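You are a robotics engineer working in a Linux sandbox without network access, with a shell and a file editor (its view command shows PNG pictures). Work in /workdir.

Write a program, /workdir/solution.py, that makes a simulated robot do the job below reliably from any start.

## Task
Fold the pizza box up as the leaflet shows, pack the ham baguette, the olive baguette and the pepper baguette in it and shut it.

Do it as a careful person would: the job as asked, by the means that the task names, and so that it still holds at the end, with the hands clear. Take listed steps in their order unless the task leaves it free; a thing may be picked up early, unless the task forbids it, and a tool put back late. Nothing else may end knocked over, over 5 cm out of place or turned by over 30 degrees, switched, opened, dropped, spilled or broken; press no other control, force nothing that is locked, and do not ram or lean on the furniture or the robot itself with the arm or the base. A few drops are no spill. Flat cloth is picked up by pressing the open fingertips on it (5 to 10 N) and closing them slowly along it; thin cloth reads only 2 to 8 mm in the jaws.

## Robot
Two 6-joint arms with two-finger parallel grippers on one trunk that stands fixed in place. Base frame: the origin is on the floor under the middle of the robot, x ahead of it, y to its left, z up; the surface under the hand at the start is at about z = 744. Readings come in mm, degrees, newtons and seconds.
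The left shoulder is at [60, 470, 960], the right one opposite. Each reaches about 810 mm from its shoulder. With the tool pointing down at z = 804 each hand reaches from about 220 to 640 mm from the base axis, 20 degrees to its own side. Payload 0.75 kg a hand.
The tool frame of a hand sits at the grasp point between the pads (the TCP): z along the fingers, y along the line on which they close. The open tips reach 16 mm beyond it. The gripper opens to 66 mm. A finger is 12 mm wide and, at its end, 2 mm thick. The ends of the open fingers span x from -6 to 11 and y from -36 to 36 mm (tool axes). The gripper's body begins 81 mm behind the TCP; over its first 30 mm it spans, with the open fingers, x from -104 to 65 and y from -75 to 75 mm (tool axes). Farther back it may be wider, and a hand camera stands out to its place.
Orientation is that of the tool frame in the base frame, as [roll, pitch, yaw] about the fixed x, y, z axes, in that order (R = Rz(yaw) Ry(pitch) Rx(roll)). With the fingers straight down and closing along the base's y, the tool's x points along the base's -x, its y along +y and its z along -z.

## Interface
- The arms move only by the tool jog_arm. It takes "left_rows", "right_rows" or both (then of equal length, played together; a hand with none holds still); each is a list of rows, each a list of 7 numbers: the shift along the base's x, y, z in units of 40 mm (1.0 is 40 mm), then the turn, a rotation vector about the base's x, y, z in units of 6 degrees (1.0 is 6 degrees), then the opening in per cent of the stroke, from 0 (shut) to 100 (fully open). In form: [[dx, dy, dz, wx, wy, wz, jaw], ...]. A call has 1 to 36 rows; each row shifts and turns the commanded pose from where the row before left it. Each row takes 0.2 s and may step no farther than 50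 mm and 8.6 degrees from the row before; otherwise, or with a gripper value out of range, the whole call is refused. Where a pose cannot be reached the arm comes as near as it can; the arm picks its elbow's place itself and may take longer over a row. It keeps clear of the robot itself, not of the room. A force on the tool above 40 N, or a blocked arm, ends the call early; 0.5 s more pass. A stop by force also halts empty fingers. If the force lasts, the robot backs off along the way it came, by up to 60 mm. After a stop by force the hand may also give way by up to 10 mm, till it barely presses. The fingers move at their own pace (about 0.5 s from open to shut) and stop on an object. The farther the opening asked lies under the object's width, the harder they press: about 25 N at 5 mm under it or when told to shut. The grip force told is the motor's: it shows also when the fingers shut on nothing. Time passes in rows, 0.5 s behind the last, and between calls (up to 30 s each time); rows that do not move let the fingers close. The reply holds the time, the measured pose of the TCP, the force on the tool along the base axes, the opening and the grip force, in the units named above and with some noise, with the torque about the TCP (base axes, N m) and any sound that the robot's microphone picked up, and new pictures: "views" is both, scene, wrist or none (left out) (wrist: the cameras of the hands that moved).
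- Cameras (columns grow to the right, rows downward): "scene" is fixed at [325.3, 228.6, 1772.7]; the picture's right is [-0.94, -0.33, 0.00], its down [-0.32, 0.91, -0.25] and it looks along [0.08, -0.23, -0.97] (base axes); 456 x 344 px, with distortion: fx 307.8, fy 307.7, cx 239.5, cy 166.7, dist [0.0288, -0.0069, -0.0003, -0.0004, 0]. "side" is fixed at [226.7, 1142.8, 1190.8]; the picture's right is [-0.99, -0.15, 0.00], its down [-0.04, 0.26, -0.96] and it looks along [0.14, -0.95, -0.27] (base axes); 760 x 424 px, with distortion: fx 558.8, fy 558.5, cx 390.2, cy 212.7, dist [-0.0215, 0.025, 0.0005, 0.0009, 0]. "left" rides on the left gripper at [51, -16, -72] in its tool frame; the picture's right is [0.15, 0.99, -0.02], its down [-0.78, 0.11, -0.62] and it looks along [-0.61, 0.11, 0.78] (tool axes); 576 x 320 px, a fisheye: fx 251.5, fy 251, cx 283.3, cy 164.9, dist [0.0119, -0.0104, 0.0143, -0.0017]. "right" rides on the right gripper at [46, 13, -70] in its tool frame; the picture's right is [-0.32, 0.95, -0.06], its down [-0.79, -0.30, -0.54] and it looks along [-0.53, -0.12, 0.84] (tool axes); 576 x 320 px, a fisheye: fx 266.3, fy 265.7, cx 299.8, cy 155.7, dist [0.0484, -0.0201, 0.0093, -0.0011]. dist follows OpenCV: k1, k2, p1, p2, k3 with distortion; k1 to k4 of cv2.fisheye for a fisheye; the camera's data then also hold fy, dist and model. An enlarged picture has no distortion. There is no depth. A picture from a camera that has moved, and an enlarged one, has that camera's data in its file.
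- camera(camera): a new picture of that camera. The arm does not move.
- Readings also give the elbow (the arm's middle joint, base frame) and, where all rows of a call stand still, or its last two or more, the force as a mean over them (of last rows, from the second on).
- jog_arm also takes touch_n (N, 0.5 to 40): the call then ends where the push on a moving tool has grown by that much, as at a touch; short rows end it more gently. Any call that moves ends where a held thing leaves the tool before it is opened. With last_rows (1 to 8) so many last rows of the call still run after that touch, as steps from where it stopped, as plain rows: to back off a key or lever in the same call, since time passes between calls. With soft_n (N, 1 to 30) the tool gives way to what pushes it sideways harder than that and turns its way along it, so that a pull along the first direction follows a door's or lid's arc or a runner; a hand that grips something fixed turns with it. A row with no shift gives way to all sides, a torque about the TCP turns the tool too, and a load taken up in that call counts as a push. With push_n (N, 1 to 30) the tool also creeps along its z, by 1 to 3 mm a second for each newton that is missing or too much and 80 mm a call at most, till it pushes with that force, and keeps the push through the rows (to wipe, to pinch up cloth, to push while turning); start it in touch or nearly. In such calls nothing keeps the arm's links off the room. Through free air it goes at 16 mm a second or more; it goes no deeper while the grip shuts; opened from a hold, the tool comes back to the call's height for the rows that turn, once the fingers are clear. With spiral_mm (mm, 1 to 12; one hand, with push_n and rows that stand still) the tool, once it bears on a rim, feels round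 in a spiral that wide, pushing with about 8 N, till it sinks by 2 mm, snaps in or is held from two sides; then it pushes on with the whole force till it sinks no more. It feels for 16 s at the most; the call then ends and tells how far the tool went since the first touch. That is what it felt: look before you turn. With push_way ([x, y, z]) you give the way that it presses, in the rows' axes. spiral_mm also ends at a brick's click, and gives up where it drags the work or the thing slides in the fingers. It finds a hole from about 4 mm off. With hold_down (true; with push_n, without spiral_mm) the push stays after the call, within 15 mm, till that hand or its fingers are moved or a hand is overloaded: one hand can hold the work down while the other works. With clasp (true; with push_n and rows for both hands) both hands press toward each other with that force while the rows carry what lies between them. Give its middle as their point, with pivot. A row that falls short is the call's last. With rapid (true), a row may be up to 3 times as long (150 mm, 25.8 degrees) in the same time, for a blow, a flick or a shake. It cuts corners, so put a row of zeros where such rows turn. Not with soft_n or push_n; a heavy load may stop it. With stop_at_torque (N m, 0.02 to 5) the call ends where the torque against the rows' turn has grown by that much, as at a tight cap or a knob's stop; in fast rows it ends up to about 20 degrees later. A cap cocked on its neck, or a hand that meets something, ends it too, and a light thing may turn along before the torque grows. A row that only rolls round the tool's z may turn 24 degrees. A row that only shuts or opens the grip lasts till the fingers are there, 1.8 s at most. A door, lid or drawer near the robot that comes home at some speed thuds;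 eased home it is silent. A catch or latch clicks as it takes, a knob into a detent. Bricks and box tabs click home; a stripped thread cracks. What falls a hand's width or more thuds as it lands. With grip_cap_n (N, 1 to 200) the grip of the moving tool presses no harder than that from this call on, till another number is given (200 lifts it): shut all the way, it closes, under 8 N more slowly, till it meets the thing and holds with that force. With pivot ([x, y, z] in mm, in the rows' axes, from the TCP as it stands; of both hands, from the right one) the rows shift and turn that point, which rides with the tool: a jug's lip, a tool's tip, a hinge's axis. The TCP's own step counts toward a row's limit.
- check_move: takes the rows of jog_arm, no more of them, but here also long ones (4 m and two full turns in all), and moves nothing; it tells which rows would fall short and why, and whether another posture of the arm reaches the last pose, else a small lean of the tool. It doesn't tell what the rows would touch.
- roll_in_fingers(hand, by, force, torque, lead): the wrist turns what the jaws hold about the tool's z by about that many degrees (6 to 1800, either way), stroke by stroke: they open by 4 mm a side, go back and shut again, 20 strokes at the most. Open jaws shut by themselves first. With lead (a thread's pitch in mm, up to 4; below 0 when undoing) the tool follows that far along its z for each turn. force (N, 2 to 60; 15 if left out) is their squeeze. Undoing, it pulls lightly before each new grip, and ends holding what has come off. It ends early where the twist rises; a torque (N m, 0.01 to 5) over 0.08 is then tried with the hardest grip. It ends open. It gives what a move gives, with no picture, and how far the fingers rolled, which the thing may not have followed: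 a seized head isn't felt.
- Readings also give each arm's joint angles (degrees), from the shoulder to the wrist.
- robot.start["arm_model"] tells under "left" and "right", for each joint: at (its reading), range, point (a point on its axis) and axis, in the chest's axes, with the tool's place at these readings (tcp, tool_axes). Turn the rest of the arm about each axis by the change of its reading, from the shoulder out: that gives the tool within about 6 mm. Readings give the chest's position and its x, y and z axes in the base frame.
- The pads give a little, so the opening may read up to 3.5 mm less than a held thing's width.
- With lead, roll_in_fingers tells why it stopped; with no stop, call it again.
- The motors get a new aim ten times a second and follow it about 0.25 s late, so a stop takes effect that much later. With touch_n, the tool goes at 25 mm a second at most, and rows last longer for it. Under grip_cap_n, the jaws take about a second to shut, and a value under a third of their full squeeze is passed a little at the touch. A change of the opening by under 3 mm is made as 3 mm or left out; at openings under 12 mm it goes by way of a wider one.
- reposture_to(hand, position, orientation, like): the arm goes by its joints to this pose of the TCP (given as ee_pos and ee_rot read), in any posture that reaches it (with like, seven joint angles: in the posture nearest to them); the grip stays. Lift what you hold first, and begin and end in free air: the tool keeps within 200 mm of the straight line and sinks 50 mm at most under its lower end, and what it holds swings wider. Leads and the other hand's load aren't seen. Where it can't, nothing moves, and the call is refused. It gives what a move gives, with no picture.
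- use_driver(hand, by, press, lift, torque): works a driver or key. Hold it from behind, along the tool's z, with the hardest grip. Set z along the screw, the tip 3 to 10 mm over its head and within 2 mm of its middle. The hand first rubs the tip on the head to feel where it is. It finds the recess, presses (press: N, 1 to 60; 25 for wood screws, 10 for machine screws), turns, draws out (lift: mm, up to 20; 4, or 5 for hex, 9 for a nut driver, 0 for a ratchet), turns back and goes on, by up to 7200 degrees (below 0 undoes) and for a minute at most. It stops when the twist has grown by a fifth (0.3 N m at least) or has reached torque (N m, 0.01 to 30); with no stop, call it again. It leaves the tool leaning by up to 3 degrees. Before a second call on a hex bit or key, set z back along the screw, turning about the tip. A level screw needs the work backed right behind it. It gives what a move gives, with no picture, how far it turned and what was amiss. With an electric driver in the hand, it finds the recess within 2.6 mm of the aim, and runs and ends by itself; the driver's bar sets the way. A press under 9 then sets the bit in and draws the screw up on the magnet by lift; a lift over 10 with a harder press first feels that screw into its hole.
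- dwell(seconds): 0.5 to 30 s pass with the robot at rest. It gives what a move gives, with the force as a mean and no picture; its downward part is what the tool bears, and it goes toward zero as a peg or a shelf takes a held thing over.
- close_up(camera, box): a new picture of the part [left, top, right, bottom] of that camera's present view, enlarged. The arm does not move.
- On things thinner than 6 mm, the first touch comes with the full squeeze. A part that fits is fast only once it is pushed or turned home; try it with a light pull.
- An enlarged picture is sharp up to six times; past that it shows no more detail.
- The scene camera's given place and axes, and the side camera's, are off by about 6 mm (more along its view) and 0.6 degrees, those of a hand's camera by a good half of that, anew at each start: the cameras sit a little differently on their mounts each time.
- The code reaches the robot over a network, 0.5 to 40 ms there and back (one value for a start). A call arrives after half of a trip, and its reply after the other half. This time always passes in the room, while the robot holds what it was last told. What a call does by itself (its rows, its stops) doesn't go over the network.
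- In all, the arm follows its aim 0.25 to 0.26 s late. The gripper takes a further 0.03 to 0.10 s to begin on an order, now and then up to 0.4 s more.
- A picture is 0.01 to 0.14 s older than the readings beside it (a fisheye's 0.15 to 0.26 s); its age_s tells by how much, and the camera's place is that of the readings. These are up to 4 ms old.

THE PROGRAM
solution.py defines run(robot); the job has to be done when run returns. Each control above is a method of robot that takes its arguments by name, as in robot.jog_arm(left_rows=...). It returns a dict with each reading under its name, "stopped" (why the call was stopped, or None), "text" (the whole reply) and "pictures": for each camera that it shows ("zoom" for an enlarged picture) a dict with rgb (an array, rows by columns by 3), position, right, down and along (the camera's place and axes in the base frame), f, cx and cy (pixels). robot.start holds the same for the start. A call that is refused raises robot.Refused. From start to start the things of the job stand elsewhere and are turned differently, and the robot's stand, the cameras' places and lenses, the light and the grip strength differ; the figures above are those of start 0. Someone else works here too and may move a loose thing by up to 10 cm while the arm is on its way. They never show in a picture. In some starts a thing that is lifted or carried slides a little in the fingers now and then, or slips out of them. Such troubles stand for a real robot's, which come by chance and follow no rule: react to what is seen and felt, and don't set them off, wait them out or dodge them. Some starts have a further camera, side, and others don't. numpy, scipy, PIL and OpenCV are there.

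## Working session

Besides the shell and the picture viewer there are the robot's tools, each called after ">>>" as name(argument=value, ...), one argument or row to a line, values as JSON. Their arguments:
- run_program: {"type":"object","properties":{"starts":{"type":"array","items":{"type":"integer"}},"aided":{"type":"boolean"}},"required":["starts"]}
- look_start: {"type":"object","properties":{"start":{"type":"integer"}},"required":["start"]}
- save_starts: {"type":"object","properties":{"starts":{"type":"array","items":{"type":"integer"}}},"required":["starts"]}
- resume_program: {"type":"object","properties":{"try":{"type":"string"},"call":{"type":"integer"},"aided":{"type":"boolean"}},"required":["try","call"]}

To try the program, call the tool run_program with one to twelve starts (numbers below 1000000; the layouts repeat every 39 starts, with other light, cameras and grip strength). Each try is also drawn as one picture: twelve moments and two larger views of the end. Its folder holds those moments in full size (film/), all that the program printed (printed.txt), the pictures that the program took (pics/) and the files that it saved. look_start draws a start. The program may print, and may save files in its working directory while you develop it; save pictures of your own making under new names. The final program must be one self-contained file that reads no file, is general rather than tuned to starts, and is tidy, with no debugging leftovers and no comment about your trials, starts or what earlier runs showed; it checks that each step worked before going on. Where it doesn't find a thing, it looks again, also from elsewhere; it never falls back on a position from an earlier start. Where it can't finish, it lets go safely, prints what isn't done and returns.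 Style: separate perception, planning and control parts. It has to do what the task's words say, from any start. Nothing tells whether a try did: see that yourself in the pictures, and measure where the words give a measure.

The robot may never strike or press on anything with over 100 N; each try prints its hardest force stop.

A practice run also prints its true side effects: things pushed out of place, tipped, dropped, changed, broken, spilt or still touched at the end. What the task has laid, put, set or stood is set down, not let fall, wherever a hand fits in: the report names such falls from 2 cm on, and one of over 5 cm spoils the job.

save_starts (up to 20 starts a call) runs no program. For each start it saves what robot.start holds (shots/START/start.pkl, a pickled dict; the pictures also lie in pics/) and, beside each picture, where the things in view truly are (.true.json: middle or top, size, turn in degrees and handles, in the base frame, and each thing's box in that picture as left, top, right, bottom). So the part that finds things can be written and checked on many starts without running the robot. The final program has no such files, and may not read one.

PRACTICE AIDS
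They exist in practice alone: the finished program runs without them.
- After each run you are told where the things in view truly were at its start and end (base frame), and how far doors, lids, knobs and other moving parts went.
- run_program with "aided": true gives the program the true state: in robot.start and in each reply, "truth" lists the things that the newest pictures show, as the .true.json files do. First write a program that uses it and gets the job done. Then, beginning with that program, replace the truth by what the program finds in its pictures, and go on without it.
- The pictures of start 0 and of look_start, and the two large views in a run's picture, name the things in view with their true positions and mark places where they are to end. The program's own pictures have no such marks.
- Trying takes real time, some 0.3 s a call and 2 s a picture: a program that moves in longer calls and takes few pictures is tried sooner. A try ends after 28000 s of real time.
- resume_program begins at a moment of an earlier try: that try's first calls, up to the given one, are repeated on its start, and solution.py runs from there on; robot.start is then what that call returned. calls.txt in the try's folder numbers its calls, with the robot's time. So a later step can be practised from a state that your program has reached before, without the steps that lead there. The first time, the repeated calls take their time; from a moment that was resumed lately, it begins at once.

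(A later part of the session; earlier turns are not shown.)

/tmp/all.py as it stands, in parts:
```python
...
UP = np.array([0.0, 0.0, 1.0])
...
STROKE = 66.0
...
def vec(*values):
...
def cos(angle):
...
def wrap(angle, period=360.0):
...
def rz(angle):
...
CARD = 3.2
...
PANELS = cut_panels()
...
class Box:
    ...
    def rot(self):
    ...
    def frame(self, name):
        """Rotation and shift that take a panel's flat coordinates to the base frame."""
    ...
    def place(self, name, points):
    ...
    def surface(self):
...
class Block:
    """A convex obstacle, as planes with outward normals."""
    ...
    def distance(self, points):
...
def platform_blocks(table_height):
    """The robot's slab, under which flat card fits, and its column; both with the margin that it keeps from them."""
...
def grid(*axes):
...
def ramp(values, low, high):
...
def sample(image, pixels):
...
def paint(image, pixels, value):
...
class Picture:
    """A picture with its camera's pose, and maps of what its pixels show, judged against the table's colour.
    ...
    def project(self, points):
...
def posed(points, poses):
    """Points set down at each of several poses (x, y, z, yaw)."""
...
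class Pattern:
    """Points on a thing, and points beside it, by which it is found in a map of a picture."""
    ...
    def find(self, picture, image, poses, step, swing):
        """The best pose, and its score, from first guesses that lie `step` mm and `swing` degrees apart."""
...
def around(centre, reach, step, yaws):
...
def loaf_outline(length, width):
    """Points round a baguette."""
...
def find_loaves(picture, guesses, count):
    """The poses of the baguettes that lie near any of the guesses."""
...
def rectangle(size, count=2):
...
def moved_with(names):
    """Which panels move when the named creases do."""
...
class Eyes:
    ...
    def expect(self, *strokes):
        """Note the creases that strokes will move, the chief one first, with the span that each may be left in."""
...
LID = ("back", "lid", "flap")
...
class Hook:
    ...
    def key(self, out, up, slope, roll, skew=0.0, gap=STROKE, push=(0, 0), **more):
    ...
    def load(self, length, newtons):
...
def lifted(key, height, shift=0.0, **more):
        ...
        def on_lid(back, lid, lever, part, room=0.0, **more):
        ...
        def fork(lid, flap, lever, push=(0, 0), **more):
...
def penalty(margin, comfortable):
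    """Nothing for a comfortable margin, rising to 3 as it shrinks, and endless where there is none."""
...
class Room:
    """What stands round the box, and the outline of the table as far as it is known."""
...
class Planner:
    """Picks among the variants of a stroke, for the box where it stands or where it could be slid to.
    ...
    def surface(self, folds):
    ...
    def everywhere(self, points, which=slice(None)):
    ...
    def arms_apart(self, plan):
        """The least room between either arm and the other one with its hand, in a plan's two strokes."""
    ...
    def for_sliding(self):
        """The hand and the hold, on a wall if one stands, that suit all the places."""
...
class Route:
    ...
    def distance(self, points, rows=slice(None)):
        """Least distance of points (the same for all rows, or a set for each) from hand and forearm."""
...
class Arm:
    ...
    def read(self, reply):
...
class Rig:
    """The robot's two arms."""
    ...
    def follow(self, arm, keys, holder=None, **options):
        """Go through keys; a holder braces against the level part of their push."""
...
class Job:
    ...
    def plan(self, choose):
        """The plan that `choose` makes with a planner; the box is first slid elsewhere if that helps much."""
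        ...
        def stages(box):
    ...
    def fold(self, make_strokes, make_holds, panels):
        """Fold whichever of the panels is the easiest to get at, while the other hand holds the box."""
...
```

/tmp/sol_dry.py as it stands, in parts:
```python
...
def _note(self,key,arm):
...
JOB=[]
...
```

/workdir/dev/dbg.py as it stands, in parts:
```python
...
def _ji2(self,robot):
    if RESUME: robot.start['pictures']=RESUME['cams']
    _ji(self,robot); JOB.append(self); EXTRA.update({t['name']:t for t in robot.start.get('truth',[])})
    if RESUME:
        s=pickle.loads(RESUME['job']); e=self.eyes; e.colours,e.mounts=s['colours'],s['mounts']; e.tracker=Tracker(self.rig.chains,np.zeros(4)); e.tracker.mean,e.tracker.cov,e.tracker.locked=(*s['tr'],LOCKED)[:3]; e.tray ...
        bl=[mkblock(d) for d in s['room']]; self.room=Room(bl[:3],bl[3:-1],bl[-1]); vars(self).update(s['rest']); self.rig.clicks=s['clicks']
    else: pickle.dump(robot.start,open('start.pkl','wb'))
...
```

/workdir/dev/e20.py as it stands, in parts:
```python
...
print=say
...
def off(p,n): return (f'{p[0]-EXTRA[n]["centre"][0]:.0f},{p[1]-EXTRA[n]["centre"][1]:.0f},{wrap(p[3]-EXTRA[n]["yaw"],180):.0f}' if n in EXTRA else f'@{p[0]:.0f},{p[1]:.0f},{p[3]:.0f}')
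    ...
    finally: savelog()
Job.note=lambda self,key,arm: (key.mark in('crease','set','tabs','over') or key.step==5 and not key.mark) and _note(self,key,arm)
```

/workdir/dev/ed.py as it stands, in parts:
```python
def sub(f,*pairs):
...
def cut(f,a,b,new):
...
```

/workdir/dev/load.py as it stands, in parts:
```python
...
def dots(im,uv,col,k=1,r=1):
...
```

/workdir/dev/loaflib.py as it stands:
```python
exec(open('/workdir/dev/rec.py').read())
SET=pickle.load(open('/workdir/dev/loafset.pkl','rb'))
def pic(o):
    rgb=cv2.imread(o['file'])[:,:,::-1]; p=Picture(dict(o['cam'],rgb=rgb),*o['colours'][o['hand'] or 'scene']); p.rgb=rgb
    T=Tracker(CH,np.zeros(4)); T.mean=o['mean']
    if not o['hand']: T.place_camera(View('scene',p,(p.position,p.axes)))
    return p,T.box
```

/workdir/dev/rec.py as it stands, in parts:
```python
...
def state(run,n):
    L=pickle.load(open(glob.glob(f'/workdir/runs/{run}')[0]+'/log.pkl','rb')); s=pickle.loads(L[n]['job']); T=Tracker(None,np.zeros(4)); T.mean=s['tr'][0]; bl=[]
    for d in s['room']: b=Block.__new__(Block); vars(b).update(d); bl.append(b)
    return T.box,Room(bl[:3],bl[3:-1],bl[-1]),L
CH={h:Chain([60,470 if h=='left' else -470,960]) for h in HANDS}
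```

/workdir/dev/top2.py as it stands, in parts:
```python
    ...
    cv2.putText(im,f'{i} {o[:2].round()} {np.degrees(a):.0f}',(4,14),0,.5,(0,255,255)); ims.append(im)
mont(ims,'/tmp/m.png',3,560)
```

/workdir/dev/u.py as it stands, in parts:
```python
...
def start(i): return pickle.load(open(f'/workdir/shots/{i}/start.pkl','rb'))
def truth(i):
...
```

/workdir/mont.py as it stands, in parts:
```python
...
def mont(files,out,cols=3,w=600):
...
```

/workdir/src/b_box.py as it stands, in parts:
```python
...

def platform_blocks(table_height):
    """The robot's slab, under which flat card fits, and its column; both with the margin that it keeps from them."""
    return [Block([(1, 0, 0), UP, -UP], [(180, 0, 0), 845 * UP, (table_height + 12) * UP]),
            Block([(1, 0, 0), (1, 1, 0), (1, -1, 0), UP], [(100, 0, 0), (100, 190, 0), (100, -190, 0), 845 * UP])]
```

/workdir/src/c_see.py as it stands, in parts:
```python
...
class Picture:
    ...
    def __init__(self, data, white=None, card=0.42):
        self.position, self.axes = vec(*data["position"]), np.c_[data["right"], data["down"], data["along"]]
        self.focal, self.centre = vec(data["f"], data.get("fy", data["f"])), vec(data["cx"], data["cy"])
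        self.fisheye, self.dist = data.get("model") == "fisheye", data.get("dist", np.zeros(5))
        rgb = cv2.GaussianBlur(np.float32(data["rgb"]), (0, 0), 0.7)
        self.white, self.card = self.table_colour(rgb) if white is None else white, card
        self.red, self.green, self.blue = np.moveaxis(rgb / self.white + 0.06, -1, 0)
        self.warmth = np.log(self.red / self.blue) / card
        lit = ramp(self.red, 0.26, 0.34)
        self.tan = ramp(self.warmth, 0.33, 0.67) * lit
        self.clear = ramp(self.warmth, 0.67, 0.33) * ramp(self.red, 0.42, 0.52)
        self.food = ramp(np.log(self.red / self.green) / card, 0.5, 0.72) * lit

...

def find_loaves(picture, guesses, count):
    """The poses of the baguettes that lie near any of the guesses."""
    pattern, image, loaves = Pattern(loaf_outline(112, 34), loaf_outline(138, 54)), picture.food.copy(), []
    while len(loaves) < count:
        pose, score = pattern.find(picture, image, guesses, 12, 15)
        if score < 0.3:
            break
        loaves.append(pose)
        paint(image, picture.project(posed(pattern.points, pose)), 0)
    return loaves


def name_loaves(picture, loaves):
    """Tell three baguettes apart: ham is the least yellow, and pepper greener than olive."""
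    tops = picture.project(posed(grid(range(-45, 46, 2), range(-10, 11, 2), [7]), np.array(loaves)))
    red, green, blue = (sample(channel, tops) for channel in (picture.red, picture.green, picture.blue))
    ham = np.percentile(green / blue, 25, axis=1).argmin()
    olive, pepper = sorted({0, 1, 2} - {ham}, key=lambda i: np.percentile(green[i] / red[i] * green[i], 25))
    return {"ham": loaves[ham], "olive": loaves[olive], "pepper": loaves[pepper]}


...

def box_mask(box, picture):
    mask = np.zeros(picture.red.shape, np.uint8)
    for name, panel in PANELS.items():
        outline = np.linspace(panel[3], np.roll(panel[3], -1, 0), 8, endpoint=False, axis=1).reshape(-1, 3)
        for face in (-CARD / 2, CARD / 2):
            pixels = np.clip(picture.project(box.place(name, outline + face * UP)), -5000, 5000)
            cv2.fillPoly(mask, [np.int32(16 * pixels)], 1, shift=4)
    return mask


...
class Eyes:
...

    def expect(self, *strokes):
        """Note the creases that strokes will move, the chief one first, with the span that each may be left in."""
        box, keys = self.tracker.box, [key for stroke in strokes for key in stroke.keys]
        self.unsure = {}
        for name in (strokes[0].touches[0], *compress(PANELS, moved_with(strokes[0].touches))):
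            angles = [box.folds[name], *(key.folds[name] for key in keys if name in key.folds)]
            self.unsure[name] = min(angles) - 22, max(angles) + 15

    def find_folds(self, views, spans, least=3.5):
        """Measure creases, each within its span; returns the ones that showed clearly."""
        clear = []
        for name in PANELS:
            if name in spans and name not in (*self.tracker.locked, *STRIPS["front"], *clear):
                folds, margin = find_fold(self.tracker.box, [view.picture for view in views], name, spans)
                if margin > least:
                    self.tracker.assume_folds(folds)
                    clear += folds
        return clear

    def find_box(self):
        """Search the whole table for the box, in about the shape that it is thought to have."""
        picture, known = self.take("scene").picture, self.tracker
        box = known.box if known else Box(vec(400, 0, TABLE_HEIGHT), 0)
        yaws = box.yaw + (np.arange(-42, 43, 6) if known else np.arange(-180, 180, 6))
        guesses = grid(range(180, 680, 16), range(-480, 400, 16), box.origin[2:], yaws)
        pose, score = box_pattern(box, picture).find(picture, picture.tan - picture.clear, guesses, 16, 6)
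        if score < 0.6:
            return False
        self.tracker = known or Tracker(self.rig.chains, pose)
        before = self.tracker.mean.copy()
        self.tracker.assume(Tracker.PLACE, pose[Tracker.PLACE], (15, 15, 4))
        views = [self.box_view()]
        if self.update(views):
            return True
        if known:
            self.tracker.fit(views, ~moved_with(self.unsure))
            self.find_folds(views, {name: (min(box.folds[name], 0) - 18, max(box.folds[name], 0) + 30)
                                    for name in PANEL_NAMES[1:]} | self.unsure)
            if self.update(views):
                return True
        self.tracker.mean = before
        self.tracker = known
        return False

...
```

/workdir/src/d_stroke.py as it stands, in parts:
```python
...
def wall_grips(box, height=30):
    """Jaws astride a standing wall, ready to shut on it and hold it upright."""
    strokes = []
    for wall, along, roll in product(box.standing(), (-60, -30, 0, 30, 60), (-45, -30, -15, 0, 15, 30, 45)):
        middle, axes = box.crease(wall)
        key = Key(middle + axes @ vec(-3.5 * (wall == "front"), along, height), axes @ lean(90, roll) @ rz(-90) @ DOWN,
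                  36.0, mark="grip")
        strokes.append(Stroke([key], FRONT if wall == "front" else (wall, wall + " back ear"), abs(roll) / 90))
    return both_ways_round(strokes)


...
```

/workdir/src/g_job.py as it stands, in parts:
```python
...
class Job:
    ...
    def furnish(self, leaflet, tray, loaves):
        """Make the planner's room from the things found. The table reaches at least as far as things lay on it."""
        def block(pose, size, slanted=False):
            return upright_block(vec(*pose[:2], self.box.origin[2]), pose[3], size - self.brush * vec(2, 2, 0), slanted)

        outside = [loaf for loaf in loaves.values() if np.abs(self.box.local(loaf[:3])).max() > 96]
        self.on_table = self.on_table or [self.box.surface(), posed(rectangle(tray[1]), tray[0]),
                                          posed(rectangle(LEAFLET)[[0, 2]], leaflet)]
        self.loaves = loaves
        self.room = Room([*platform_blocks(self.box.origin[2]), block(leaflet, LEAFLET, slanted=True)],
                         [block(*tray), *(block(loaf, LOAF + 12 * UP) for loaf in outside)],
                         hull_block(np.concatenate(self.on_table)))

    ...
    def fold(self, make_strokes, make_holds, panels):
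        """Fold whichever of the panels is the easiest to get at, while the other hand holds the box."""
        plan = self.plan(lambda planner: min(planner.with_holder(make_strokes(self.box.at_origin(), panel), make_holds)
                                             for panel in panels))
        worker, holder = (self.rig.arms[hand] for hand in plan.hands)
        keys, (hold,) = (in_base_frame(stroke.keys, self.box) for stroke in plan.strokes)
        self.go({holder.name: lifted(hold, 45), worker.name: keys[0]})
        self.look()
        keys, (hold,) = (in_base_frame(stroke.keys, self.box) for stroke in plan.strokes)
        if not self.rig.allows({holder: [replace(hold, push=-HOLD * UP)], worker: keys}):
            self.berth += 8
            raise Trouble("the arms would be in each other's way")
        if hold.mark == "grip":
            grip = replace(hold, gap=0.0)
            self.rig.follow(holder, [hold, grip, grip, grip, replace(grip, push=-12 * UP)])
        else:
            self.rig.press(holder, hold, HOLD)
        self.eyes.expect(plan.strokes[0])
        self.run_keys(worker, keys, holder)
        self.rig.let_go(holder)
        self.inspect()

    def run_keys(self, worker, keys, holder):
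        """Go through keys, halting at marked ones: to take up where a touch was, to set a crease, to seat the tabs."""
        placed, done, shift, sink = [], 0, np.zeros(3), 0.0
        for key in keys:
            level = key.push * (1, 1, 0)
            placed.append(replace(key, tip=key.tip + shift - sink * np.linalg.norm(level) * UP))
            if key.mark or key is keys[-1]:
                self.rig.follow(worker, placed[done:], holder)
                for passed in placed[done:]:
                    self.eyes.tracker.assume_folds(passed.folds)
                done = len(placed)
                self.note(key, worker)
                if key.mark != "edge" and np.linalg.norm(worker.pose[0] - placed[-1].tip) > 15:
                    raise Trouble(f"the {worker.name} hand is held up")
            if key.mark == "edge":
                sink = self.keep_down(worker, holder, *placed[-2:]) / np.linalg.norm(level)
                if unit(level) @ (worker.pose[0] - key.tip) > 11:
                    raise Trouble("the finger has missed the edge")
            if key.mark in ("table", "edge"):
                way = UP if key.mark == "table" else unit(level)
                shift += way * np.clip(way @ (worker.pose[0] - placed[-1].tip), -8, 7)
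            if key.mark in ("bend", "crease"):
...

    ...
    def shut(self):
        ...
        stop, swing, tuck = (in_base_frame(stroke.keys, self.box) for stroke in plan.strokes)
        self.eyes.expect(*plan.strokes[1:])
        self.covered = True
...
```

View /workdir/start0/pics/000_side.png

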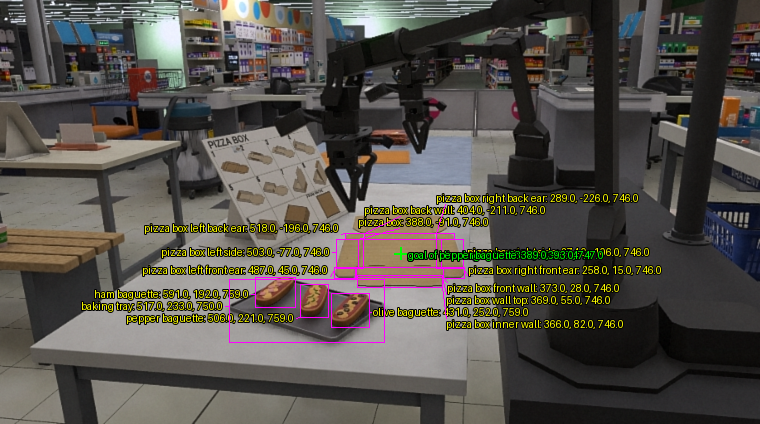

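```bash
cd /workdir && cat dev/ed.py; cat dry; cat dev/dry*.py | head -120
```

```text
def sub(f,*pairs):
    f='/workdir/'+(f if '/' in f else 'src/'+f.removesuffix('.py')+'.py'); s=open(f).read()
    for a,b in zip(pairs[::2],pairs[1::2]):
        assert s.count(a)==1,(f,s.count(a),a); s=s.replace(a,b)
    open(f,'w').write(s)
def cut(f,a,b,new):
    f='/workdir/'+(f if '/' in f else 'src/'+f.removesuffix('.py')+'.py'); s=open(f).read(); i=s.index(a); j=s.index(b,i+1) if b else len(s)
    open(f,'w').write(s[:i]+new+s[j:])
./py dev/dry.py ${S:-12} 2>&1 | tail -${T:-8} | grep -v "^ *[~^]*$"
# kinematic dry run of solution.py with perception stubbed: catches reach errors and typos
import sys,os,pickle,numpy as np,time
from dev.u import start,truth,boxpose
n=int(sys.argv[1]) if len(sys.argv)>1 else 12
os.makedirs(f'/tmp/dry/{n}',exist_ok=True); src=open(os.environ.get('SOL','/workdir/solution.py')).read(); os.chdir(f'/tmp/dry/{n}')
exec(compile(src,'/workdir/solution.py','exec'))
T=[0]; TR=truth(n%39)
for k,v in pickle.load(open('/workdir/dev/rooms.pkl','rb'))[n%39].items(): TR.setdefault(k,v)
EXTRA.update(TR); O,A=boxpose(TR); O=O-1.6*UP
class Fake:
    class Refused(Exception): pass
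    def __init__(s): s.start=start(n%39)
    def __getattr__(s,k):
        def f(**kw):
            T[0]+=kw.get('seconds',0)+(k=='jog_arm')*(.5+.2*len(kw.get('left_rows',kw.get('right_rows',[]))))
            return dict(text='every row is in reach'*(k=='check_move'),time=T[0],stopped=None,pictures=dict(PICS,zoom=PICS['scene']))
        return f
PICS=start(n%39)['pictures']
_play=Rig.play
def play(self,paths,**kw):
    kw.pop('free',None); _play(self,paths,**kw)
    for a in paths: a.q_read=a.q_aim.copy(); a.width=44 if kw.get('grip_cap_n')==GENTLE_GRIP or kw.get('carrying') else a.gap
Rig.play=play
MAX={}
_rk=Job.run_keys
def rk(self,w,keys,*a):
    _rk(self,w,keys,*a)
    for k in keys:
        for p,v in k.folds.items(): MAX[p]=max(MAX.get(p,0),v)
    TF.update({p:90 if p in('front','rim','inner') and 'inner' in MAX else 35 if p=='back' else -1 if p=='lid' else .57*v for p,v in MAX.items()})
    if 'inner' in MAX: TF.update({p:89 for p in('far','near','far front ear','near front ear')})
Job.run_keys=rk; Job.note=lambda *a:None
def upd(self,views,*a,**k):
    self.tracker.assume_folds(SHUT if MAX.get('lid',0)>85 else TF)
    return True
def fb(self):
    self.tracker=self.tracker or Tracker(self.rig.chains,[*O,np.degrees(A)]); return True
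P4=lambda k,z:vec(*TR[k]['centre'][:2],O[2]+z,TR[k]['yaw'])
Eyes.update=upd; Eyes.find_box=fb; Eyes.learn_colours=lambda *a:None; Eyes.take=Eyes.close_up=Eyes.box_view=lambda s,*a:s.rig.call('camera') and None
Eyes.find_room=lambda s,e,c:(P4('leaflet',0),(P4('baking tray',0),vec(*TR['baking tray']['size'][:2],28)),{k:vec(*JOB[0].box.at(0,SLOTS[k],16),JOB[0].box.yaw) if k in JOB[0].packed else P4(k+' baguette',16) for k in SLOTS})
Eyes.find_folds=lambda s,v,n:list(PANELS); Eyes.find_loaf=lambda s,h,l:l
_st=Job.seat_tabs
def st(self,*a): self.rig.clicks=2; _st(self,*a)
Job.seat_tabs=st
def snap(*a,**k): pass
def savelog(): pass
def jobstate(): pass
if os.path.exists('/workdir/dev/dry_more.py'): exec(open('/workdir/dev/dry_more.py').read())
try: run(Fake())
finally: builtins.print(open('out.txt').read(),end='')
builtins.print('dry end',n,len(LOG),'calls',round(T[0]),'s; cpu',round(time.process_time()))
```

```bash
cd /workdir && cp -r src old/src_v8 && grep -n "\.food" src/*.py dev/dbg.py dev/e20.py; cat > /tmp/e.py <<'E'
exec(open('/workdir/dev/ed.py').read())
cut('b_box','def platform_blocks','','''def robot_blocks(table_height, shoulders):
    """The robot's slab, under which flat card fits, its column and its shoulders, with the margin that it keeps."""
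    ways = np.array([UP, *(rz(angle)[:, 0] for angle in range(-90, 91, 45))])
    return [Block([(1, 0, 0), UP, -UP], [(180, 0, 0), 845 * UP, (table_height + 12) * UP]),
            Block([(1, 0, 0), (1, 1, 0), (1, -1, 0), UP], [(100, 0, 0), (100, 190, 0), (100, -190, 0), 845 * UP]),
            *(Block(ways, shoulder + 58 * ways) for shoulder in shoulders)]
''')
sub('g_job','''        self.loaves = loaves
        self.room = Room([*platform_blocks(self.box.origin[2]), block''','''        self.loaves, shoulders = loaves, [chain.shoulder for chain in self.rig.chains.values()]
        self.room = Room([*robot_blocks(self.box.origin[2], shoulders), block''',
'self.eyes.expect(plan.strokes[0])','self.eyes.expect(plan.strokes[0].touches)',
'self.eyes.expect(*plan.strokes[1:])','self.eyes.expect(LID)',
'''            level = key.push * (1, 1, 0)
''','''            self.eyes.allow_for(key.folds)
            level = key.push * (1, 1, 0)
''')
cut('c_see','    def expect(self','    def find_folds','''    def expect(self, touches):
        """Note the creases that a stroke will move, the chief one first, with the span that each may be left in."""
        folds, names = self.tracker.box.folds, (touches[0], *compress(PANELS, moved_with(touches)))
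        self.unsure = {name: span_about(folds[name]) for name in names}

    def allow_for(self, folds):
        """Widen the spans of creases that are about to be bent."""
        for name in folds.keys() & self.unsure.keys():
            angles = (*self.unsure[name], *span_about(folds[name]))
            self.unsure[name] = min(angles), max(angles)

''')
sub('c_see','''def box_mask(''','''def span_about(angle):
    """The angles that a crease may be found at; left alone, none stays bent far past square."""
    return min(angle, 100) + vec(-22, 15)


def box_mask(''',
'''{name: (min(box.folds[name], 0) - 18, max(box.folds[name], 0) + 30)''','''{name: (min(box.folds[name], 0) - 18, np.clip(box.folds[name], 0, 85) + 30)''',
'self.food = ramp(np.log(self.red / self.green) / card, 0.5, 0.72) * lit','self.redness = np.log(self.red / self.green) / card * lit')
cut('c_see','def find_loaves','def name_loaves','''def find_loaves(picture, guesses, count):
    """The poses of the baguettes that lie near any of the guesses, by their crust, which is redder than the filling."""
    crust, filling = loaf_outline(108, 30) + 2 * UP, grid(range(-36, 37, 9), (-3, 3), [4])
    pattern = Pattern(crust, np.r_[loaf_outline(138, 54) + 2 * UP, filling])
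    reds = sample(picture.redness, picture.project(posed(crust, guesses[::len(guesses) // 500 + 1])))
    image, loaves = ramp(picture.redness, 0.5, np.percentile(np.r_[reds[reds > 0.6], 0.72], PCT)), []
    while len(loaves) < count:
        pose, score = pattern.find(picture, image, guesses, 12, 15)
        if score < THR:
            break
        loaves.append(pose); SC.append(score)
        paint(image, picture.project(posed(loaf_outline(134, 50), pose)), 0)
    return loaves


''')
sub('dev/dbg.py','self.room=Room(bl[:3],bl[3:-1],bl[-1])','k=[b.loose for b in bl].index(True); self.room=Room([*robot_blocks(self.box.origin[2],[c.shoulder for c in self.rig.chains.values()]),bl[k]],bl[k+1:-1],bl[-1])')
sub('dev/rec.py','return T.box,Room(bl[:3],bl[3:-1],bl[-1]),L','k=[b.loose for b in bl].index(True); return T.box,Room([*robot_blocks(T.box.origin[2],[c.shoulder for c in CH.values()]),bl[k]],bl[k+1:-1],bl[-1]),L')
E
python3 /tmp/e.py; cat dev/load.py | head -20
cat > /tmp/t.py <<'E'
exec(open('/workdir/dev/loaflib.py').read())
import sys
k=int(sys.argv[1]); R={v:[] for v in (70,90)}; THR=-9
for o in SET[k::2]:
    p,box=pic(o); off=box.origin-o['truth']['pizza'][:3]; tr=np.array([o['truth'][n] for n in('ham','olive','pepper')]); tr[:,:2]+=off[:2]
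    if o['hand']: continue
    g=grid(range(160,760,12),range(-600,600,12),[box.origin[2]+16],range(0,180,15)); g=g[cdist(g[:,:2],tr[:,:2]).min(1)<150]
    for PCT in R:
        SC=[]; L=np.array(find_loaves(p,g,4)); i=cdist(tr[:,:2],L[:3,:2]).argmin(1)
        R[PCT].append((o['run'],o['n'],np.linalg.norm(L[i,:2]-tr[:,:2],axis=1).max(),np.abs(wrap(L[i,3]-tr[:,3],180)).max(),min(SC[:3]),SC[3]))
pickle.dump(R,open(f'/tmp/R{k}.pkl','wb'))
E
(./py /tmp/t.py 0 & ./py /tmp/t.py 1; wait); python3 - <<'E'
import pickle,numpy as np
A,B=[pickle.load(open(f'/tmp/R{k}.pkl','rb')) for k in(0,1)]
for v in A:
    r=np.array([x[2:] for x in A[v]+B[v]]); print(v,len(r),np.sort(r[:,0])[-4:].round(1),np.sort(r[:,1])[-4:].round(1),np.sort(r[:,2])[:4].round(2),np.sort(r[:,3])[-4:].round(2))
S=pickle.load(open('/workdir/dev/loafset.pkl','rb')); o=[o for o in S if o['hand']][0]; print({k:(v if k not in('cam','mean','colours') else '') for k,v in o.items()})
E
```

```text
src/c_see.py:46:        self.food = ramp(np.log(self.red / self.green) / card, 0.5, 0.72) * lit
src/c_see.py:178:    pattern, image, loaves = Pattern(loaf_outline(112, 34), loaf_outline(138, 54)), picture.food.copy(), []
import glob,time
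from dev.u import *
exec(compile(''.join(open(f).read() for f in sorted(glob.glob('/workdir/src/[a-y]_*.py'))),'/tmp/all.py','exec'))
open('/tmp/all.py','w').write(''.join(open(f).read() for f in sorted(glob.glob('/workdir/src/[a-y]_*.py'))))
def dots(im,uv,col,k=1,r=1):
    for u in uv.reshape(-1,2):
        if np.all(np.abs(u)<5000): cv2.circle(im,tuple(int(round(v)) for v in (u+.5)*k-.5),r,col,-1)
def big(rgb,k=2): return cv2.resize(np.ascontiguousarray(rgb[:,:,::-1]),None,fx=k,fy=k,interpolation=cv2.INTER_CUBIC)
70 184 [ 8.9  9.   9.5 10.2] [7.  7.  7.  7.8] [0.27 0.27 0.28 0.28] [0.26 0.27 0.29 0.3 ]
90 184 [7.7 7.8 7.9 9. ] [2.7 2.8 3.2 3.5] [0.27 0.28 0.29 0.29] [0.12 0.13 0.13 0.13]
{'run': '058_start11', 'n': 404, 'file': '/workdir/runs/058_start11/pics/443_right.png', 'cam': '', 'colours': '', 'mean': '', 'truth': {'pizza': array([ 330.,   14.,  750., -176.]), 'ham': array([ 378.,  262.,  763., -106.]), 'olive': array([493., 229., 763.,  67.]), 'pepper': array([299., 293., 763.,  80.]), 'baking': array([ 397.,  267.,  755., -107.])}, 'hand': 'left'}
```

```bash
cd /workdir && cat > /tmp/t.py <<'E'
exec(open('/workdir/dev/loaflib.py').read())
import sys,json
PCT=90; THR=-9
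def old(p,g,count):
    P=Pattern(loaf_outline(112,34),loaf_outline(138,54)); im=ramp(p.redness,.5,.72); return P.find(p,im,g,12,15)
R=[]
if sys.argv[1]=='0':
  for o in SET:
    if not o['hand']: continue
    p,box=pic(o); tr=np.array([o['truth'][n] for n in('ham','olive','pepper')]); tr[:,2]=box.origin[2]+16
    t=tr[np.linalg.norm(p.project(tr[:,:3])-p.centre,axis=1).argmin()]
    a,s=old(p,around(t[:3],24,12,t[3]+vec(-15,0,15)),1)
    l=a+np.r_[np.random.randn(2)*4,0,np.random.randn()*3]
    SC=[]; b=find_loaves(p,around(l[:3],12,12,l[3]+vec(-15,0,15)),1)[0]; d=(b-a)[:3]@rz(a[3])
    R.append((abs(d[0]),abs(d[1]),abs(wrap(b[3]-a[3],180)),SC[0],s))
  R=np.array(R); print('hand',len(R),*(np.sort(R[:,i])[-5:].round(1) for i in range(3)),np.sort(R[:,3])[:6].round(2),np.sort(R[:,4])[:6].round(2))
else:
  for n in range(39):
    s=start(n); T=truth(n); 
    if not all(k+' baguette' in T for k in('ham','olive','pepper')): continue
    p=Picture(s['pictures']['scene']); tr=np.array([[*T[k+' baguette']['centre'],T[k+' baguette']['yaw']] for k in('ham','olive','pepper')])
    g=grid(range(160,760,12),range(-600,600,12),[tr[0,2]+3],range(0,180,15)); SC=[]; L=np.array(find_loaves(p,g,4)); e=cdist(L[:,:2],tr[:,:2]).min(1)
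    print(n,e.round(),np.round(SC,2).tolist())
E
(./py /tmp/t.py 0 & ./py /tmp/t.py 1 >/tmp/o1; wait); cat /tmp/o1
```

```text
hand 140 [29.7 31.3 32.  33.  35.6] [19.7 22.2 22.3 22.7 26.7] [30.5 30.5 30.6 31.7 32.3] [0. 0. 0. 0. 0. 0.] [0. 0. 0. 0. 0. 0.]
0 [ 10.   9.  12. 526.] [0.59, 0.47, 0.33, 0.01]
1 [  9.   9.   9. 920.] [0.47, 0.46, 0.37, 0.0]
2 [  6.   6.   5. 799.] [0.6, 0.59, 0.47, 0.0]
3 [21. 23. 21. 24.] [0.49, 0.41, 0.34, 0.01]
4 [ 9.  1.  5. 14.] [0.56, 0.45, 0.27, 0.03]
5 [ 14.  14.  13. 531.] [0.62, 0.61, 0.48, 0.0]
6 [ 21.  21.  25. 550.] [0.63, 0.51, 0.41, 0.0]
7 [  4.   5.   4. 467.] [0.61, 0.57, 0.47, 0.01]
8 [ 23.  24.  22. 585.] [0.62, 0.51, 0.16, 0.02]
9 [ 25.  25.  26. 348.] [0.63, 0.61, 0.47, 0.0]
10 [ 10.   8.   7. 189.] [0.62, 0.53, 0.4, 0.0]
11 [  8.   7.   9. 903.] [0.62, 0.58, 0.51, 0.0]
12 [  9.   8.   8. 584.] [0.54, 0.45, 0.43, 0.01]
13 [12. 14. 74.  8.] [0.61, 0.49, 0.12, 0.07]
14 [  5.   5.   4. 798.] [0.51, 0.5, 0.28, 0.0]
15 [ 15.  13.  18. 369.] [0.54, 0.51, 0.44, 0.01]
16 [ 10.   8.   8. 510.] [0.45, 0.42, 0.38, 0.0]
17 [  1.   1.   3. 859.] [0.51, 0.49, 0.42, 0.0]
18 [ 10.  11.  13. 442.] [0.47, 0.28, 0.27, 0.0]
19 [  4.   3.   5. 329.] [0.6, 0.6, 0.48, 0.01]
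20 [ 14.  16.  12. 492.] [0.55, 0.51, 0.32, 0.01]
21 [15.  9.  7. 43.] [0.62, 0.57, 0.45, 0.01]
22 [  3.   3.   1. 633.] [0.64, 0.58, 0.5, 0.03]
23 [  3.   3.   4. 485.] [0.68, 0.65, 0.54, 0.06]
24 [  3.   4.   6. 504.] [0.69, 0.43, 0.36, 0.04]
25 [  7.   7.   8. 643.] [0.57, 0.52, 0.4, 0.0]
26 [  2.   2.   1. 721.] [0.5, 0.46, 0.38, 0.0]
27 [ 6.  3.  4. 18.] [0.56, 0.54, 0.47, 0.01]
28 [  8.   7.   8. 871.] [0.53, 0.5, 0.48, 0.0]
29 [  6.   6.   7. 789.] [0.52, 0.42, 0.4, 0.0]
30 [ 5.  6.  3. 18.] [0.55, 0.54, 0.44, 0.0]
31 [  5.   4.   5. 510.] [0.55, 0.5, 0.41, 0.0]
32 [ 14.  15.  15. 502.] [0.61, 0.61, 0.49, 0.02]
33 [ 16.  17.  16. 650.] [0.61, 0.6, 0.36, 0.0]
34 [ 19.  18.  20. 578.] [0.66, 0.64, 0.55, 0.01]
35 [  4.   4.   2. 584.] [0.59, 0.54, 0.51, 0.02]
36 [  6.  10.   4. 466.] [0.45, 0.32, 0.16, 0.01]
37 [ 10.  10.   9. 389.] [0.58, 0.42, 0.31, 0.0]
38 [  9.   7.  10. 538.] [0.61, 0.54, 0.47, 0.05]
```

```bash
cd /workdir && sed -i 's/  R=np.array(R); print/  R=np.array(R); R=R[R[:,4]>.3]; print/' /tmp/t.py && ./py /tmp/t.py 0
```

```text
hand 115 [21.  22.4 25.7 27.8 28.1] [ 9.4 18.3 20.3 22.6 27.5] [ 6.4 11.5 12.1 17.5 24.1] [0.17 0.2  0.22 0.23 0.24 0.3 ] [0.32 0.33 0.33 0.35 0.35 0.36]
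```

```bash
cd /workdir && cat > /tmp/t2.py <<'E'
exec(open('/workdir/dev/loaflib.py').read())
from mont import mont
PCT=90; THR=-9
def old(p,g,count):
    P=Pattern(loaf_outline(112,34),loaf_outline(138,54)); im=ramp(p.redness,.5,.72); return P.find(p,im,g,12,15)
R=[];ims=[]
for o in SET:
    if not o['hand']: continue
    p,box=pic(o); tr=np.array([o['truth'][n] for n in('ham','olive','pepper')]); tr[:,2]=box.origin[2]+16
    t=tr[np.linalg.norm(p.project(tr[:,:3])-p.centre,axis=1).argmin()]
    a,s=old(p,around(t[:3],24,12,t[3]+vec(-15,0,15)),1)
    if s<.3: continue
    l=a+np.r_[np.random.randn(2)*4,0,np.random.randn()*3]
    SC=[]; b=find_loaves(p,around(l[:3],12,12,l[3]+vec(-15,0,15)),1)[0]; d=(b-a)[:3]@rz(a[3])
    im=big(p.rgb,1); dots(im,p.project(posed(loaf_outline(112,34),a)),(255,0,0),r=2); dots(im,p.project(posed(loaf_outline(112,34),b)),(0,255,0),r=2); cv2.putText(im,f"{o['run']} {o['n']} {s:.2f} {SC[0]:.2f}",(4,20),0,.7,(0,255,255),2)
    R.append((abs(d[0]),abs(d[1]),abs(wrap(b[3]-a[3],180)),SC[0],s)); ims.append(im)
R=np.array(R); print(np.percentile(R,[10,50,90],axis=0).round(2)); mont([ims[i] for i in np.argsort(-R[:,:3].sum(1))[:12]],'/tmp/m.png',4,400)
E
./py /tmp/t2.py
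```

```text
[[0.27 0.09 0.13 0.41 0.4 ]
 [1.34 0.51 0.59 0.51 0.7 ]
 [5.52 1.3  1.94 0.61 0.82]]
```

View /tmp/m.png

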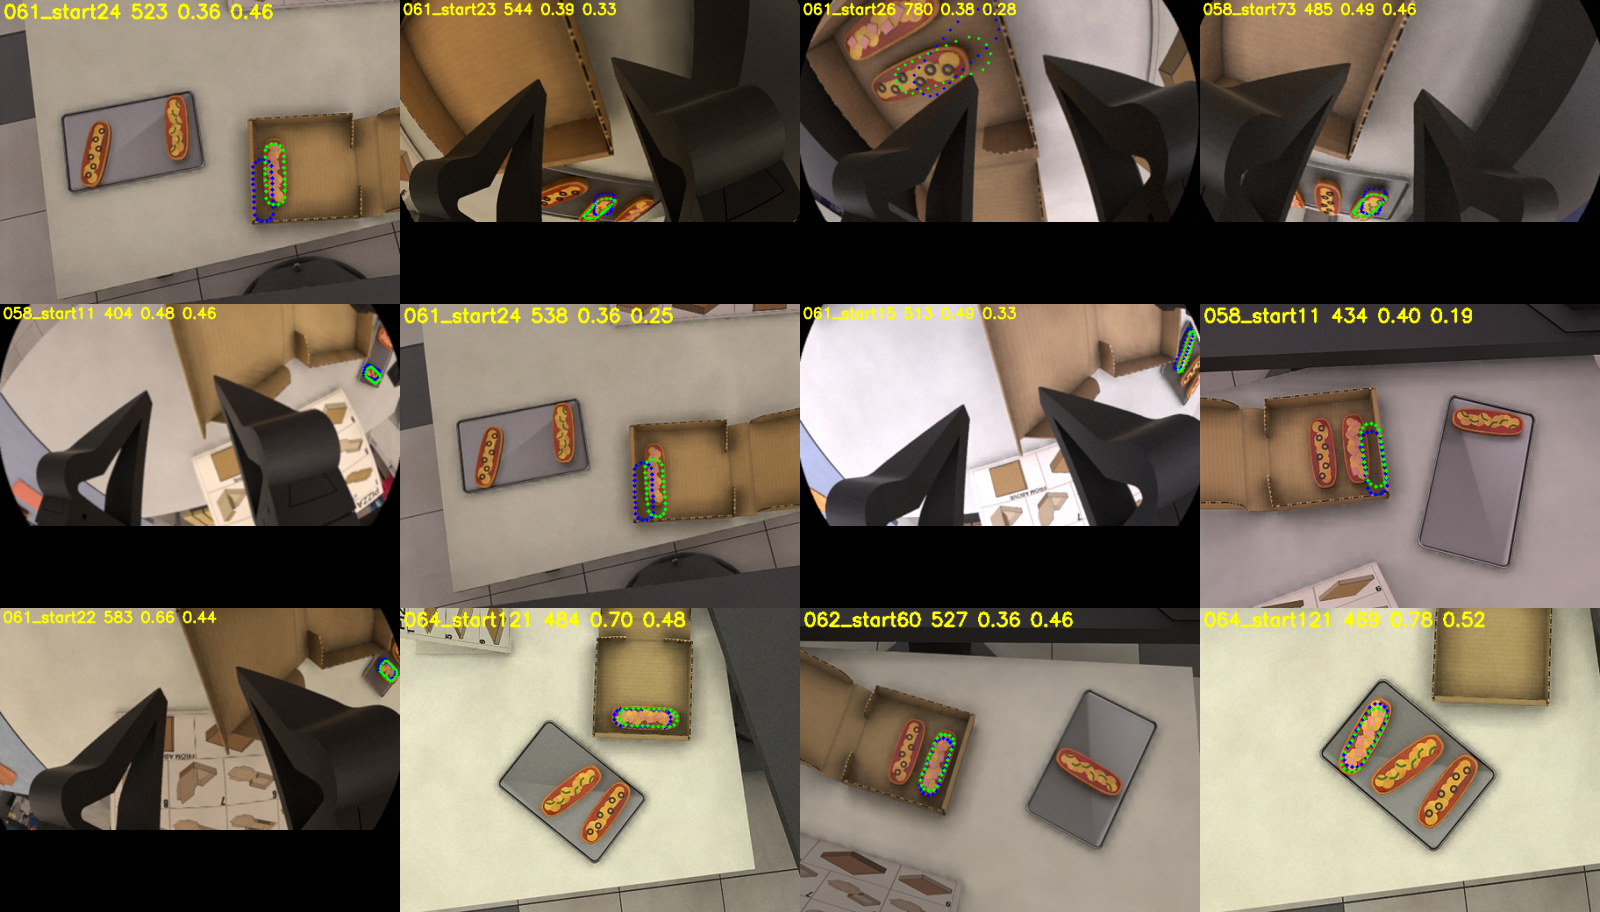

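```bash
cd /workdir && cat > /tmp/e.py <<'E'
exec(open('/workdir/dev/ed.py').read())
sub('c_see','0.72], PCT))','0.72], 90))','score < THR','score < 0.2','; SC.append(score)','')
s=open('/workdir/src/g_job.py').read(); open('/workdir/src/g_job.py','w').write(''.join(l for l in s.splitlines(True) if 'self.note(' not in l))
sub('dev/e20.py',"Job.note=lambda self,key,arm: (key.mark in('crease','set','tabs','over') or key.step==5 and not key.mark) and _note(self,key,arm)","""_fo=Rig.follow
def _fo2(self,arm,keys,*a,**k):
    _fo(self,arm,keys,*a,**k)
    if keys[-1].mark in('crease','set','tabs','over') or k.get('grip_cap_n',200)<200 or k.get('carrying'): _note(JOB[0],keys[-1],arm)
Rig.follow=_fo2""")
E
python3 /tmp/e.py; awk 'length>120{print FILENAME":"FNR": "$0}' src/*.py
```

```text
src/c_see.py:93:     one, other = (values[:, 3:-9] - values[:, 9:-3] for values in sample(image, np.array([lines + aside, lines - aside])))
src/c_see.py:216:         finds = [(*Pattern(rectangle(size - 6, 16), rectangle(size + 14, 16)).find(picture, image, guesses, 8, swing), size)
src/c_see.py:287:     return Pattern(*(box.local(contour.points + room * contour.outwards)[contour.against_table][::2] for room in (-7, 7)))
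src/c_see.py:300:         total += np.minimum(spacing / 5, 1) @ (straight * (x * x - y * y) + slanted * 2 * x * y - 0.15 * known - 0.3 * wrong)
src/d_stroke.py:195:             spot, normal = state.place("inner", PANELS["inner"][1] + vec(along, lever, 0)), state.frame("inner")[0][:, 2]
src/d_stroke.py:205:             return Key(tip + STROKE / 2 * axes(slope)[:, 1], axes(slope), STROKE, {"front": front}, vec(0, -force, 0), 5)
src/d_stroke.py:246:             keys.append(hook.under_edge(length, angle, depth, tilt, roll, push=(push, 0), step=3 + angle / 3, mark="halt"))
src/d_stroke.py:307:         keys = [on_flap(box, along, back, lid, angle, roll=roll, step=12) for angle in (*np.linspace(flap, 92, 7), 70, 50)]
src/d_stroke.py:323:             tip = shift + rot @ (PANELS["lid"][1] + vec(along, -lever, -CARD / 2 - room - 6 * abs(cos(back + lid - slope))))
src/d_stroke.py:329:                 on_lid(88, 14 + lid / 2, 142, 0.7, mark="halt"), on_lid(90, 32, 130, 1, mark="halt"), on_lid(90, 42, 100, 1, mark="halt"),
src/d_stroke.py:342:     for along, (tilt, twist, gap) in product((-20, 0, 20), ((32, 90, STROKE), (45, 90, STROKE), (45, 0, 0), (55, 0, 0))):
src/d_stroke.py:365:         keys = [lifted(held, 40), held, fork(69, (rest + 95) / 2, 28, (3, 0), mark="halt"), fork(71, 90, 27, (5, 0), mark="halt"),
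src/d_stroke.py:366:                 fork(75, 97, 25, (6, 0), mark="halt"), fork(81, 98, 20, (6, 2), mark="halt"), fork(82, 70, 23, mark="halt"), fork(83, 12, 26), home,
src/d_stroke.py:377:         strokes.append(Stroke([key, lifted(key, 0, -55 * key.rot[:, 2])], ("base",), (roll / 18) ** 2 + (pitch / 36) ** 2))
src/d_stroke.py:395:         strokes.append(Stroke([look, above, grip, first, *way, *put.keys], ("base",), pick.cost + put.cost + abs(angle) / 200))
src/e_plan.py:104:         before, raised = (self.everywhere(points[::5]) for points in (self.surface({}), states[states[:, 2] > 3 * CARD]))
src/e_plan.py:105:         margins = [block.distance(raised).min(1) - block.distance(before).min(1, initial=0) for block in self.room.blocks]
src/e_plan.py:117:             holds = [(self.cost(holder, h, every_state), h) for h in make_holds(self.box.at_origin(), self.heading(holder))]
src/e_plan.py:133:                         best = min(best, replace(plan, cost=plan.cost + penalty(self.arms_apart(plan) - self.berth, 25)))
src/e_plan.py:149:         return Plan(total[p], self.places[p], hands, [strokes[cost[:, p].argmin()] for strokes, cost in zip(parts, costs)])
src/e_plan.py:213:     return {Box(box.origin + move[:3], box.yaw + move[3], box.folds): cost for move, cost in zip(moves[free], costs[free])}
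src/e_plan.py:273:         chosen.append(postures[np.linalg.norm((postures[:, None] - chosen) * (2, 2, 2, 1, 1, 0.3), axis=2).min(1).argmax()])
src/g_job.py:152:             return [Box(box.origin + t * (goal.origin - box.origin) * (1, 1, 0), box.yaw + t * (goal.yaw - box.yaw), box.folds)
src/g_job.py:155:         hand, hold = Planner(self.rig.chains, self.room, self.box, dict.fromkeys(stages(self.box), 0.0), self.whim).for_sliding()
src/g_job.py:228:                 self.rig.follow(worker, [lifted(beside, 5), beside, replace(against, tip=against.tip - depth * UP)], holder)
src/g_job.py:330:                 ("locking the front wall", lambda: self.eyes.tracker.locked, lambda: self.fold(roll_strokes, side_holds, ["inner"])),
```

```bash
cd /workdir && cat src/[a-y]_*.py > /tmp/before.py && cat > /tmp/e.py <<'E'
exec(open('/workdir/dev/ed.py').read())
def br(f,a,b,n): sub(f,a+' '+b,a+'\n'+' '*n+b)
br('c_see','values[:, 9:-3]','for values in sample',18)
br('c_see','[contour.against_table][::2]','for room in (-7, 7)))',21)
br('c_see','slanted * 2 * x * y','- 0.15 * known',47)
sub('c_see','''rectangle(size + 14, 16)).find(picture, image, guesses, 8, swing), size)
                 for size in sizes]''','''rectangle(size + 14, 16))
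                  .find(picture, image, guesses, 8, swing), size) for size in sizes]''')
sub('d_stroke','''            spot, normal = state.place("inner", PANELS["inner"][1] + vec(along, lever, 0)), state.frame("inner")[0][:, 2]
''','''            spot = state.place("inner", PANELS["inner"][1] + vec(along, lever, 0))
            normal = state.frame("inner")[0][:, 2]
''')
br('d_stroke','STROKE, {"front": front},','vec(0, -force, 0), 5)',23)
br('d_stroke','push=(push, 0), step=3 + angle / 3,','mark="halt"))',40)
br('d_stroke','roll=roll, step=12)','for angle in (*np.linspace(flap',16)
sub('d_stroke','''            tip = shift + rot @ (PANELS["lid"][1] + vec(along, -lever, -CARD / 2 - room - 6 * abs(cos(back + lid - slope))))
''','''            room += CARD / 2 + 6 * abs(cos(back + lid - slope))
            tip = shift + rot @ (PANELS["lid"][1] + vec(along, -lever, -room))
''',
''' on_lid(90, 42, 100, 1, mark="halt"),
                on_lid(90, 53, 82, 1, mark="halt"), on_lid(90, 64, 74, 1, push=-2 * UP, mark="over"),
                on_lid(90, 68, 62, 1, 20), lifted(stop, 45''','''
                on_lid(90, 42, 100, 1, mark="halt"), on_lid(90, 53, 82, 1, mark="halt"),
                on_lid(90, 64, 74, 1, push=-2 * UP, mark="over"), on_lid(90, 68, 62, 1, 20),
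                lifted(stop, 45''',
'''    strokes = []
    for along, (tilt, twist, gap) in product((-20, 0, 20), ((32, 90, STROKE), (45, 90, STROKE), (45, 0, 0), (55, 0, 0))):''',
'''    strokes, stances = [], ((32, 90, STROKE), (45, 90, STROKE), (45, 0, 0), (55, 0, 0))
    for along, (tilt, twist, gap) in product((-20, 0, 20), stances):''',
''' fork(71, 90, 27, (5, 0), mark="halt"),
                fork(75, 97, 25, (6, 0), mark="halt"), fork(81, 98, 20, (6, 2), mark="halt"), fork(82, 70, 23, mark="halt"), fork(83, 12, 26), home,''',
'''
                fork(71, 90, 27, (5, 0), mark="halt"), fork(75, 97, 25, (6, 0), mark="halt"),
                fork(81, 98, 20, (6, 2), mark="halt"), fork(82, 70, 23, mark="halt"), fork(83, 12, 26), home,''')
br('d_stroke','-55 * key.rot[:, 2])], ("base",),','(roll / 18)',30)
br('d_stroke','*way, *put.keys], ("base",),','pick.cost',30)
sub('e_plan','''        before, raised = (self.everywhere(points[::5]) for points in (self.surface({}), states[states[:, 2] > 3 * CARD]))''',
'''        before, raised = self.everywhere(self.surface({})[::5]), self.everywhere(states[states[:, 2] > 3 * CARD][::5])''',
'''                        best = min(best, replace(plan, cost=plan.cost + penalty(self.arms_apart(plan) - self.berth, 25)))''',
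'''                        plan.cost += penalty(self.arms_apart(plan) - self.berth, 25)
                        best = min(best, plan)''',
'''        chosen.append(postures[np.linalg.norm((postures[:, None] - chosen) * (2, 2, 2, 1, 1, 0.3), axis=2).min(1).argmax()])''',
'''        differences = np.linalg.norm((postures[:, None] - chosen) * (2, 2, 2, 1, 1, 0.3), axis=2)
        chosen.append(postures[differences.min(1).argmax()])''')
br('e_plan','block.distance(before).min(1, initial=0)','for block in self.room.blocks]',19)
br('e_plan','every_state), h)','for h in make_holds',21)
br('e_plan','self.places[p], hands,','[strokes[cost',20)
br('e_plan','box.folds): cost','for move, cost in zip',12)
br('g_job','(goal.origin - box.origin) * (1, 1, 0),','box.yaw + t',24)
sub('g_job','''(goal.yaw - box.yaw), box.folds)
                    for t in''','''(goal.yaw - box.yaw), box.folds) for t in''',
'''        hand, hold = Planner(self.rig.chains, self.room, self.box, dict.fromkeys(stages(self.box), 0.0), self.whim).for_sliding()''',
'''        places = dict.fromkeys(stages(self.box), 0.0)
        hand, hold = Planner(self.rig.chains, self.room, self.box, places, self.whim).for_sliding()''',
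'''                self.rig.follow(worker, [lifted(beside, 5), beside, replace(against, tip=against.tip - depth * UP)], holder)''',
'''                lower = replace(against, tip=against.tip - depth * UP)
                self.rig.follow(worker, [lifted(beside, 5), beside, lower], holder)''')
br('g_job','lambda: self.eyes.tracker.locked,','lambda: self.fold(roll',17)
E
python3 /tmp/e.py; awk 'length>120{print FILENAME":"FNR": "$0}' src/*.py; ./mk dev/e20.py; S=31 ./dry; grep -h "40\.\|force" runs/064_start{108,119,123}/out.txt | cut -c1-250 | head; cat dryall
```

```text
 plan in_turn P=218 1.3s 3.4 [307. -92.] -6 left sc0.0 sc0.5 sc0.0
464 over t643  | 0 0 0 w66 g0 p0
470 over t655  | 0 0 0 w66 g0 p2
474 over t669  | 0 0 0 w60 g0 p0
475 over t673  | 0 0 0 w66 g0 p0
481 set t682  | 0 0 0 w63 g0 p6
The box is folded, packed and shut.
dry end 31 506 calls 714 s; cpu 75
  # 106 ['stopped in row 15 (left hand): the force on the tool passed its limit at 40 N (the readings are from after the stop); the commanded pose is now the measured one']
Trouble in raising the sides: stopped in row 15 (left hand): the force on the tool passed its limit at 40 N (the readings are from after the stop); the commanded pose is now the measured one
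  # 140 ['stopped in row 25 (left hand): the force on the tool passed its limit at 40 N (the readings are from after the stop); the commanded pose is now the measured one']
Trouble in raising the sides: stopped in row 25 (left hand): the force on the tool passed its limit at 40 N (the readings are from after the stop); the commanded pose is now the measured one
  # 179 ['stopped in row 1 (left hand): the force on the tool passed its limit at 40 N (the readings are from after the stop); the commanded pose is now the measured one']
Trouble in raising the sides: stopped in row 1 (left hand): the force on the tool passed its limit at 40 N (the readings are from after the stop); the commanded pose is now the measured one
  # 105 ['stopped in row 4 (left hand): the force on the tool passed its limit at 40 N (the readings are from after the stop); the commanded pose is now the measured one']
Trouble in raising the sides: stopped in row 4 (left hand): the force on the tool passed its limit at 40 N (the readings are from after the stop); the commanded pose is now the measured one
  # 102 ['stopped in row 5 (right hand): the force on the tool passed its limit at 40 N (the readings are from after the stop); the commanded pose is now the measured one']
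Trouble in raising the sides: stopped in row 5 (right hand): the force on the tool passed its limit at 40 N (the readings are from after the stop); the commanded pose is now the measured one
#!/bin/bash
# dry runs on many layouts, two at a time
cd /workdir; cp solution.py /tmp/sol_dry.py; mkdir -p /tmp/dry
echo ${@:-$(seq 0 38)} | tr ' ' '\n' | SOL=/tmp/sol_dry.py OMP_NUM_THREADS=1 OPENBLAS_NUM_THREADS=1 PYTHONPATH=/workdir:$PYTHONPATH xargs -P2 -I{} sh -c 'python3 dev/dry.py {} > /tmp/dry/{}.txt 2>&1'
for i in ${@:-$(seq 0 38)}; do echo "$i: $(grep '^ plan' /tmp/dry/$i.txt | grep -v 'P=1 ' | awk '{for(k=1;k<=NF;k++) if($k~/^P=/){printf "%s:%s ",$(k-1),$(k+2)}}')| $(grep -h 'TROUBLE\|Error\|Not done' /tmp/dry/$i.txt | tail -1) $(tail -1 /tmp/dry/$i.txt | cut -d' ' -f6-)"; done
```

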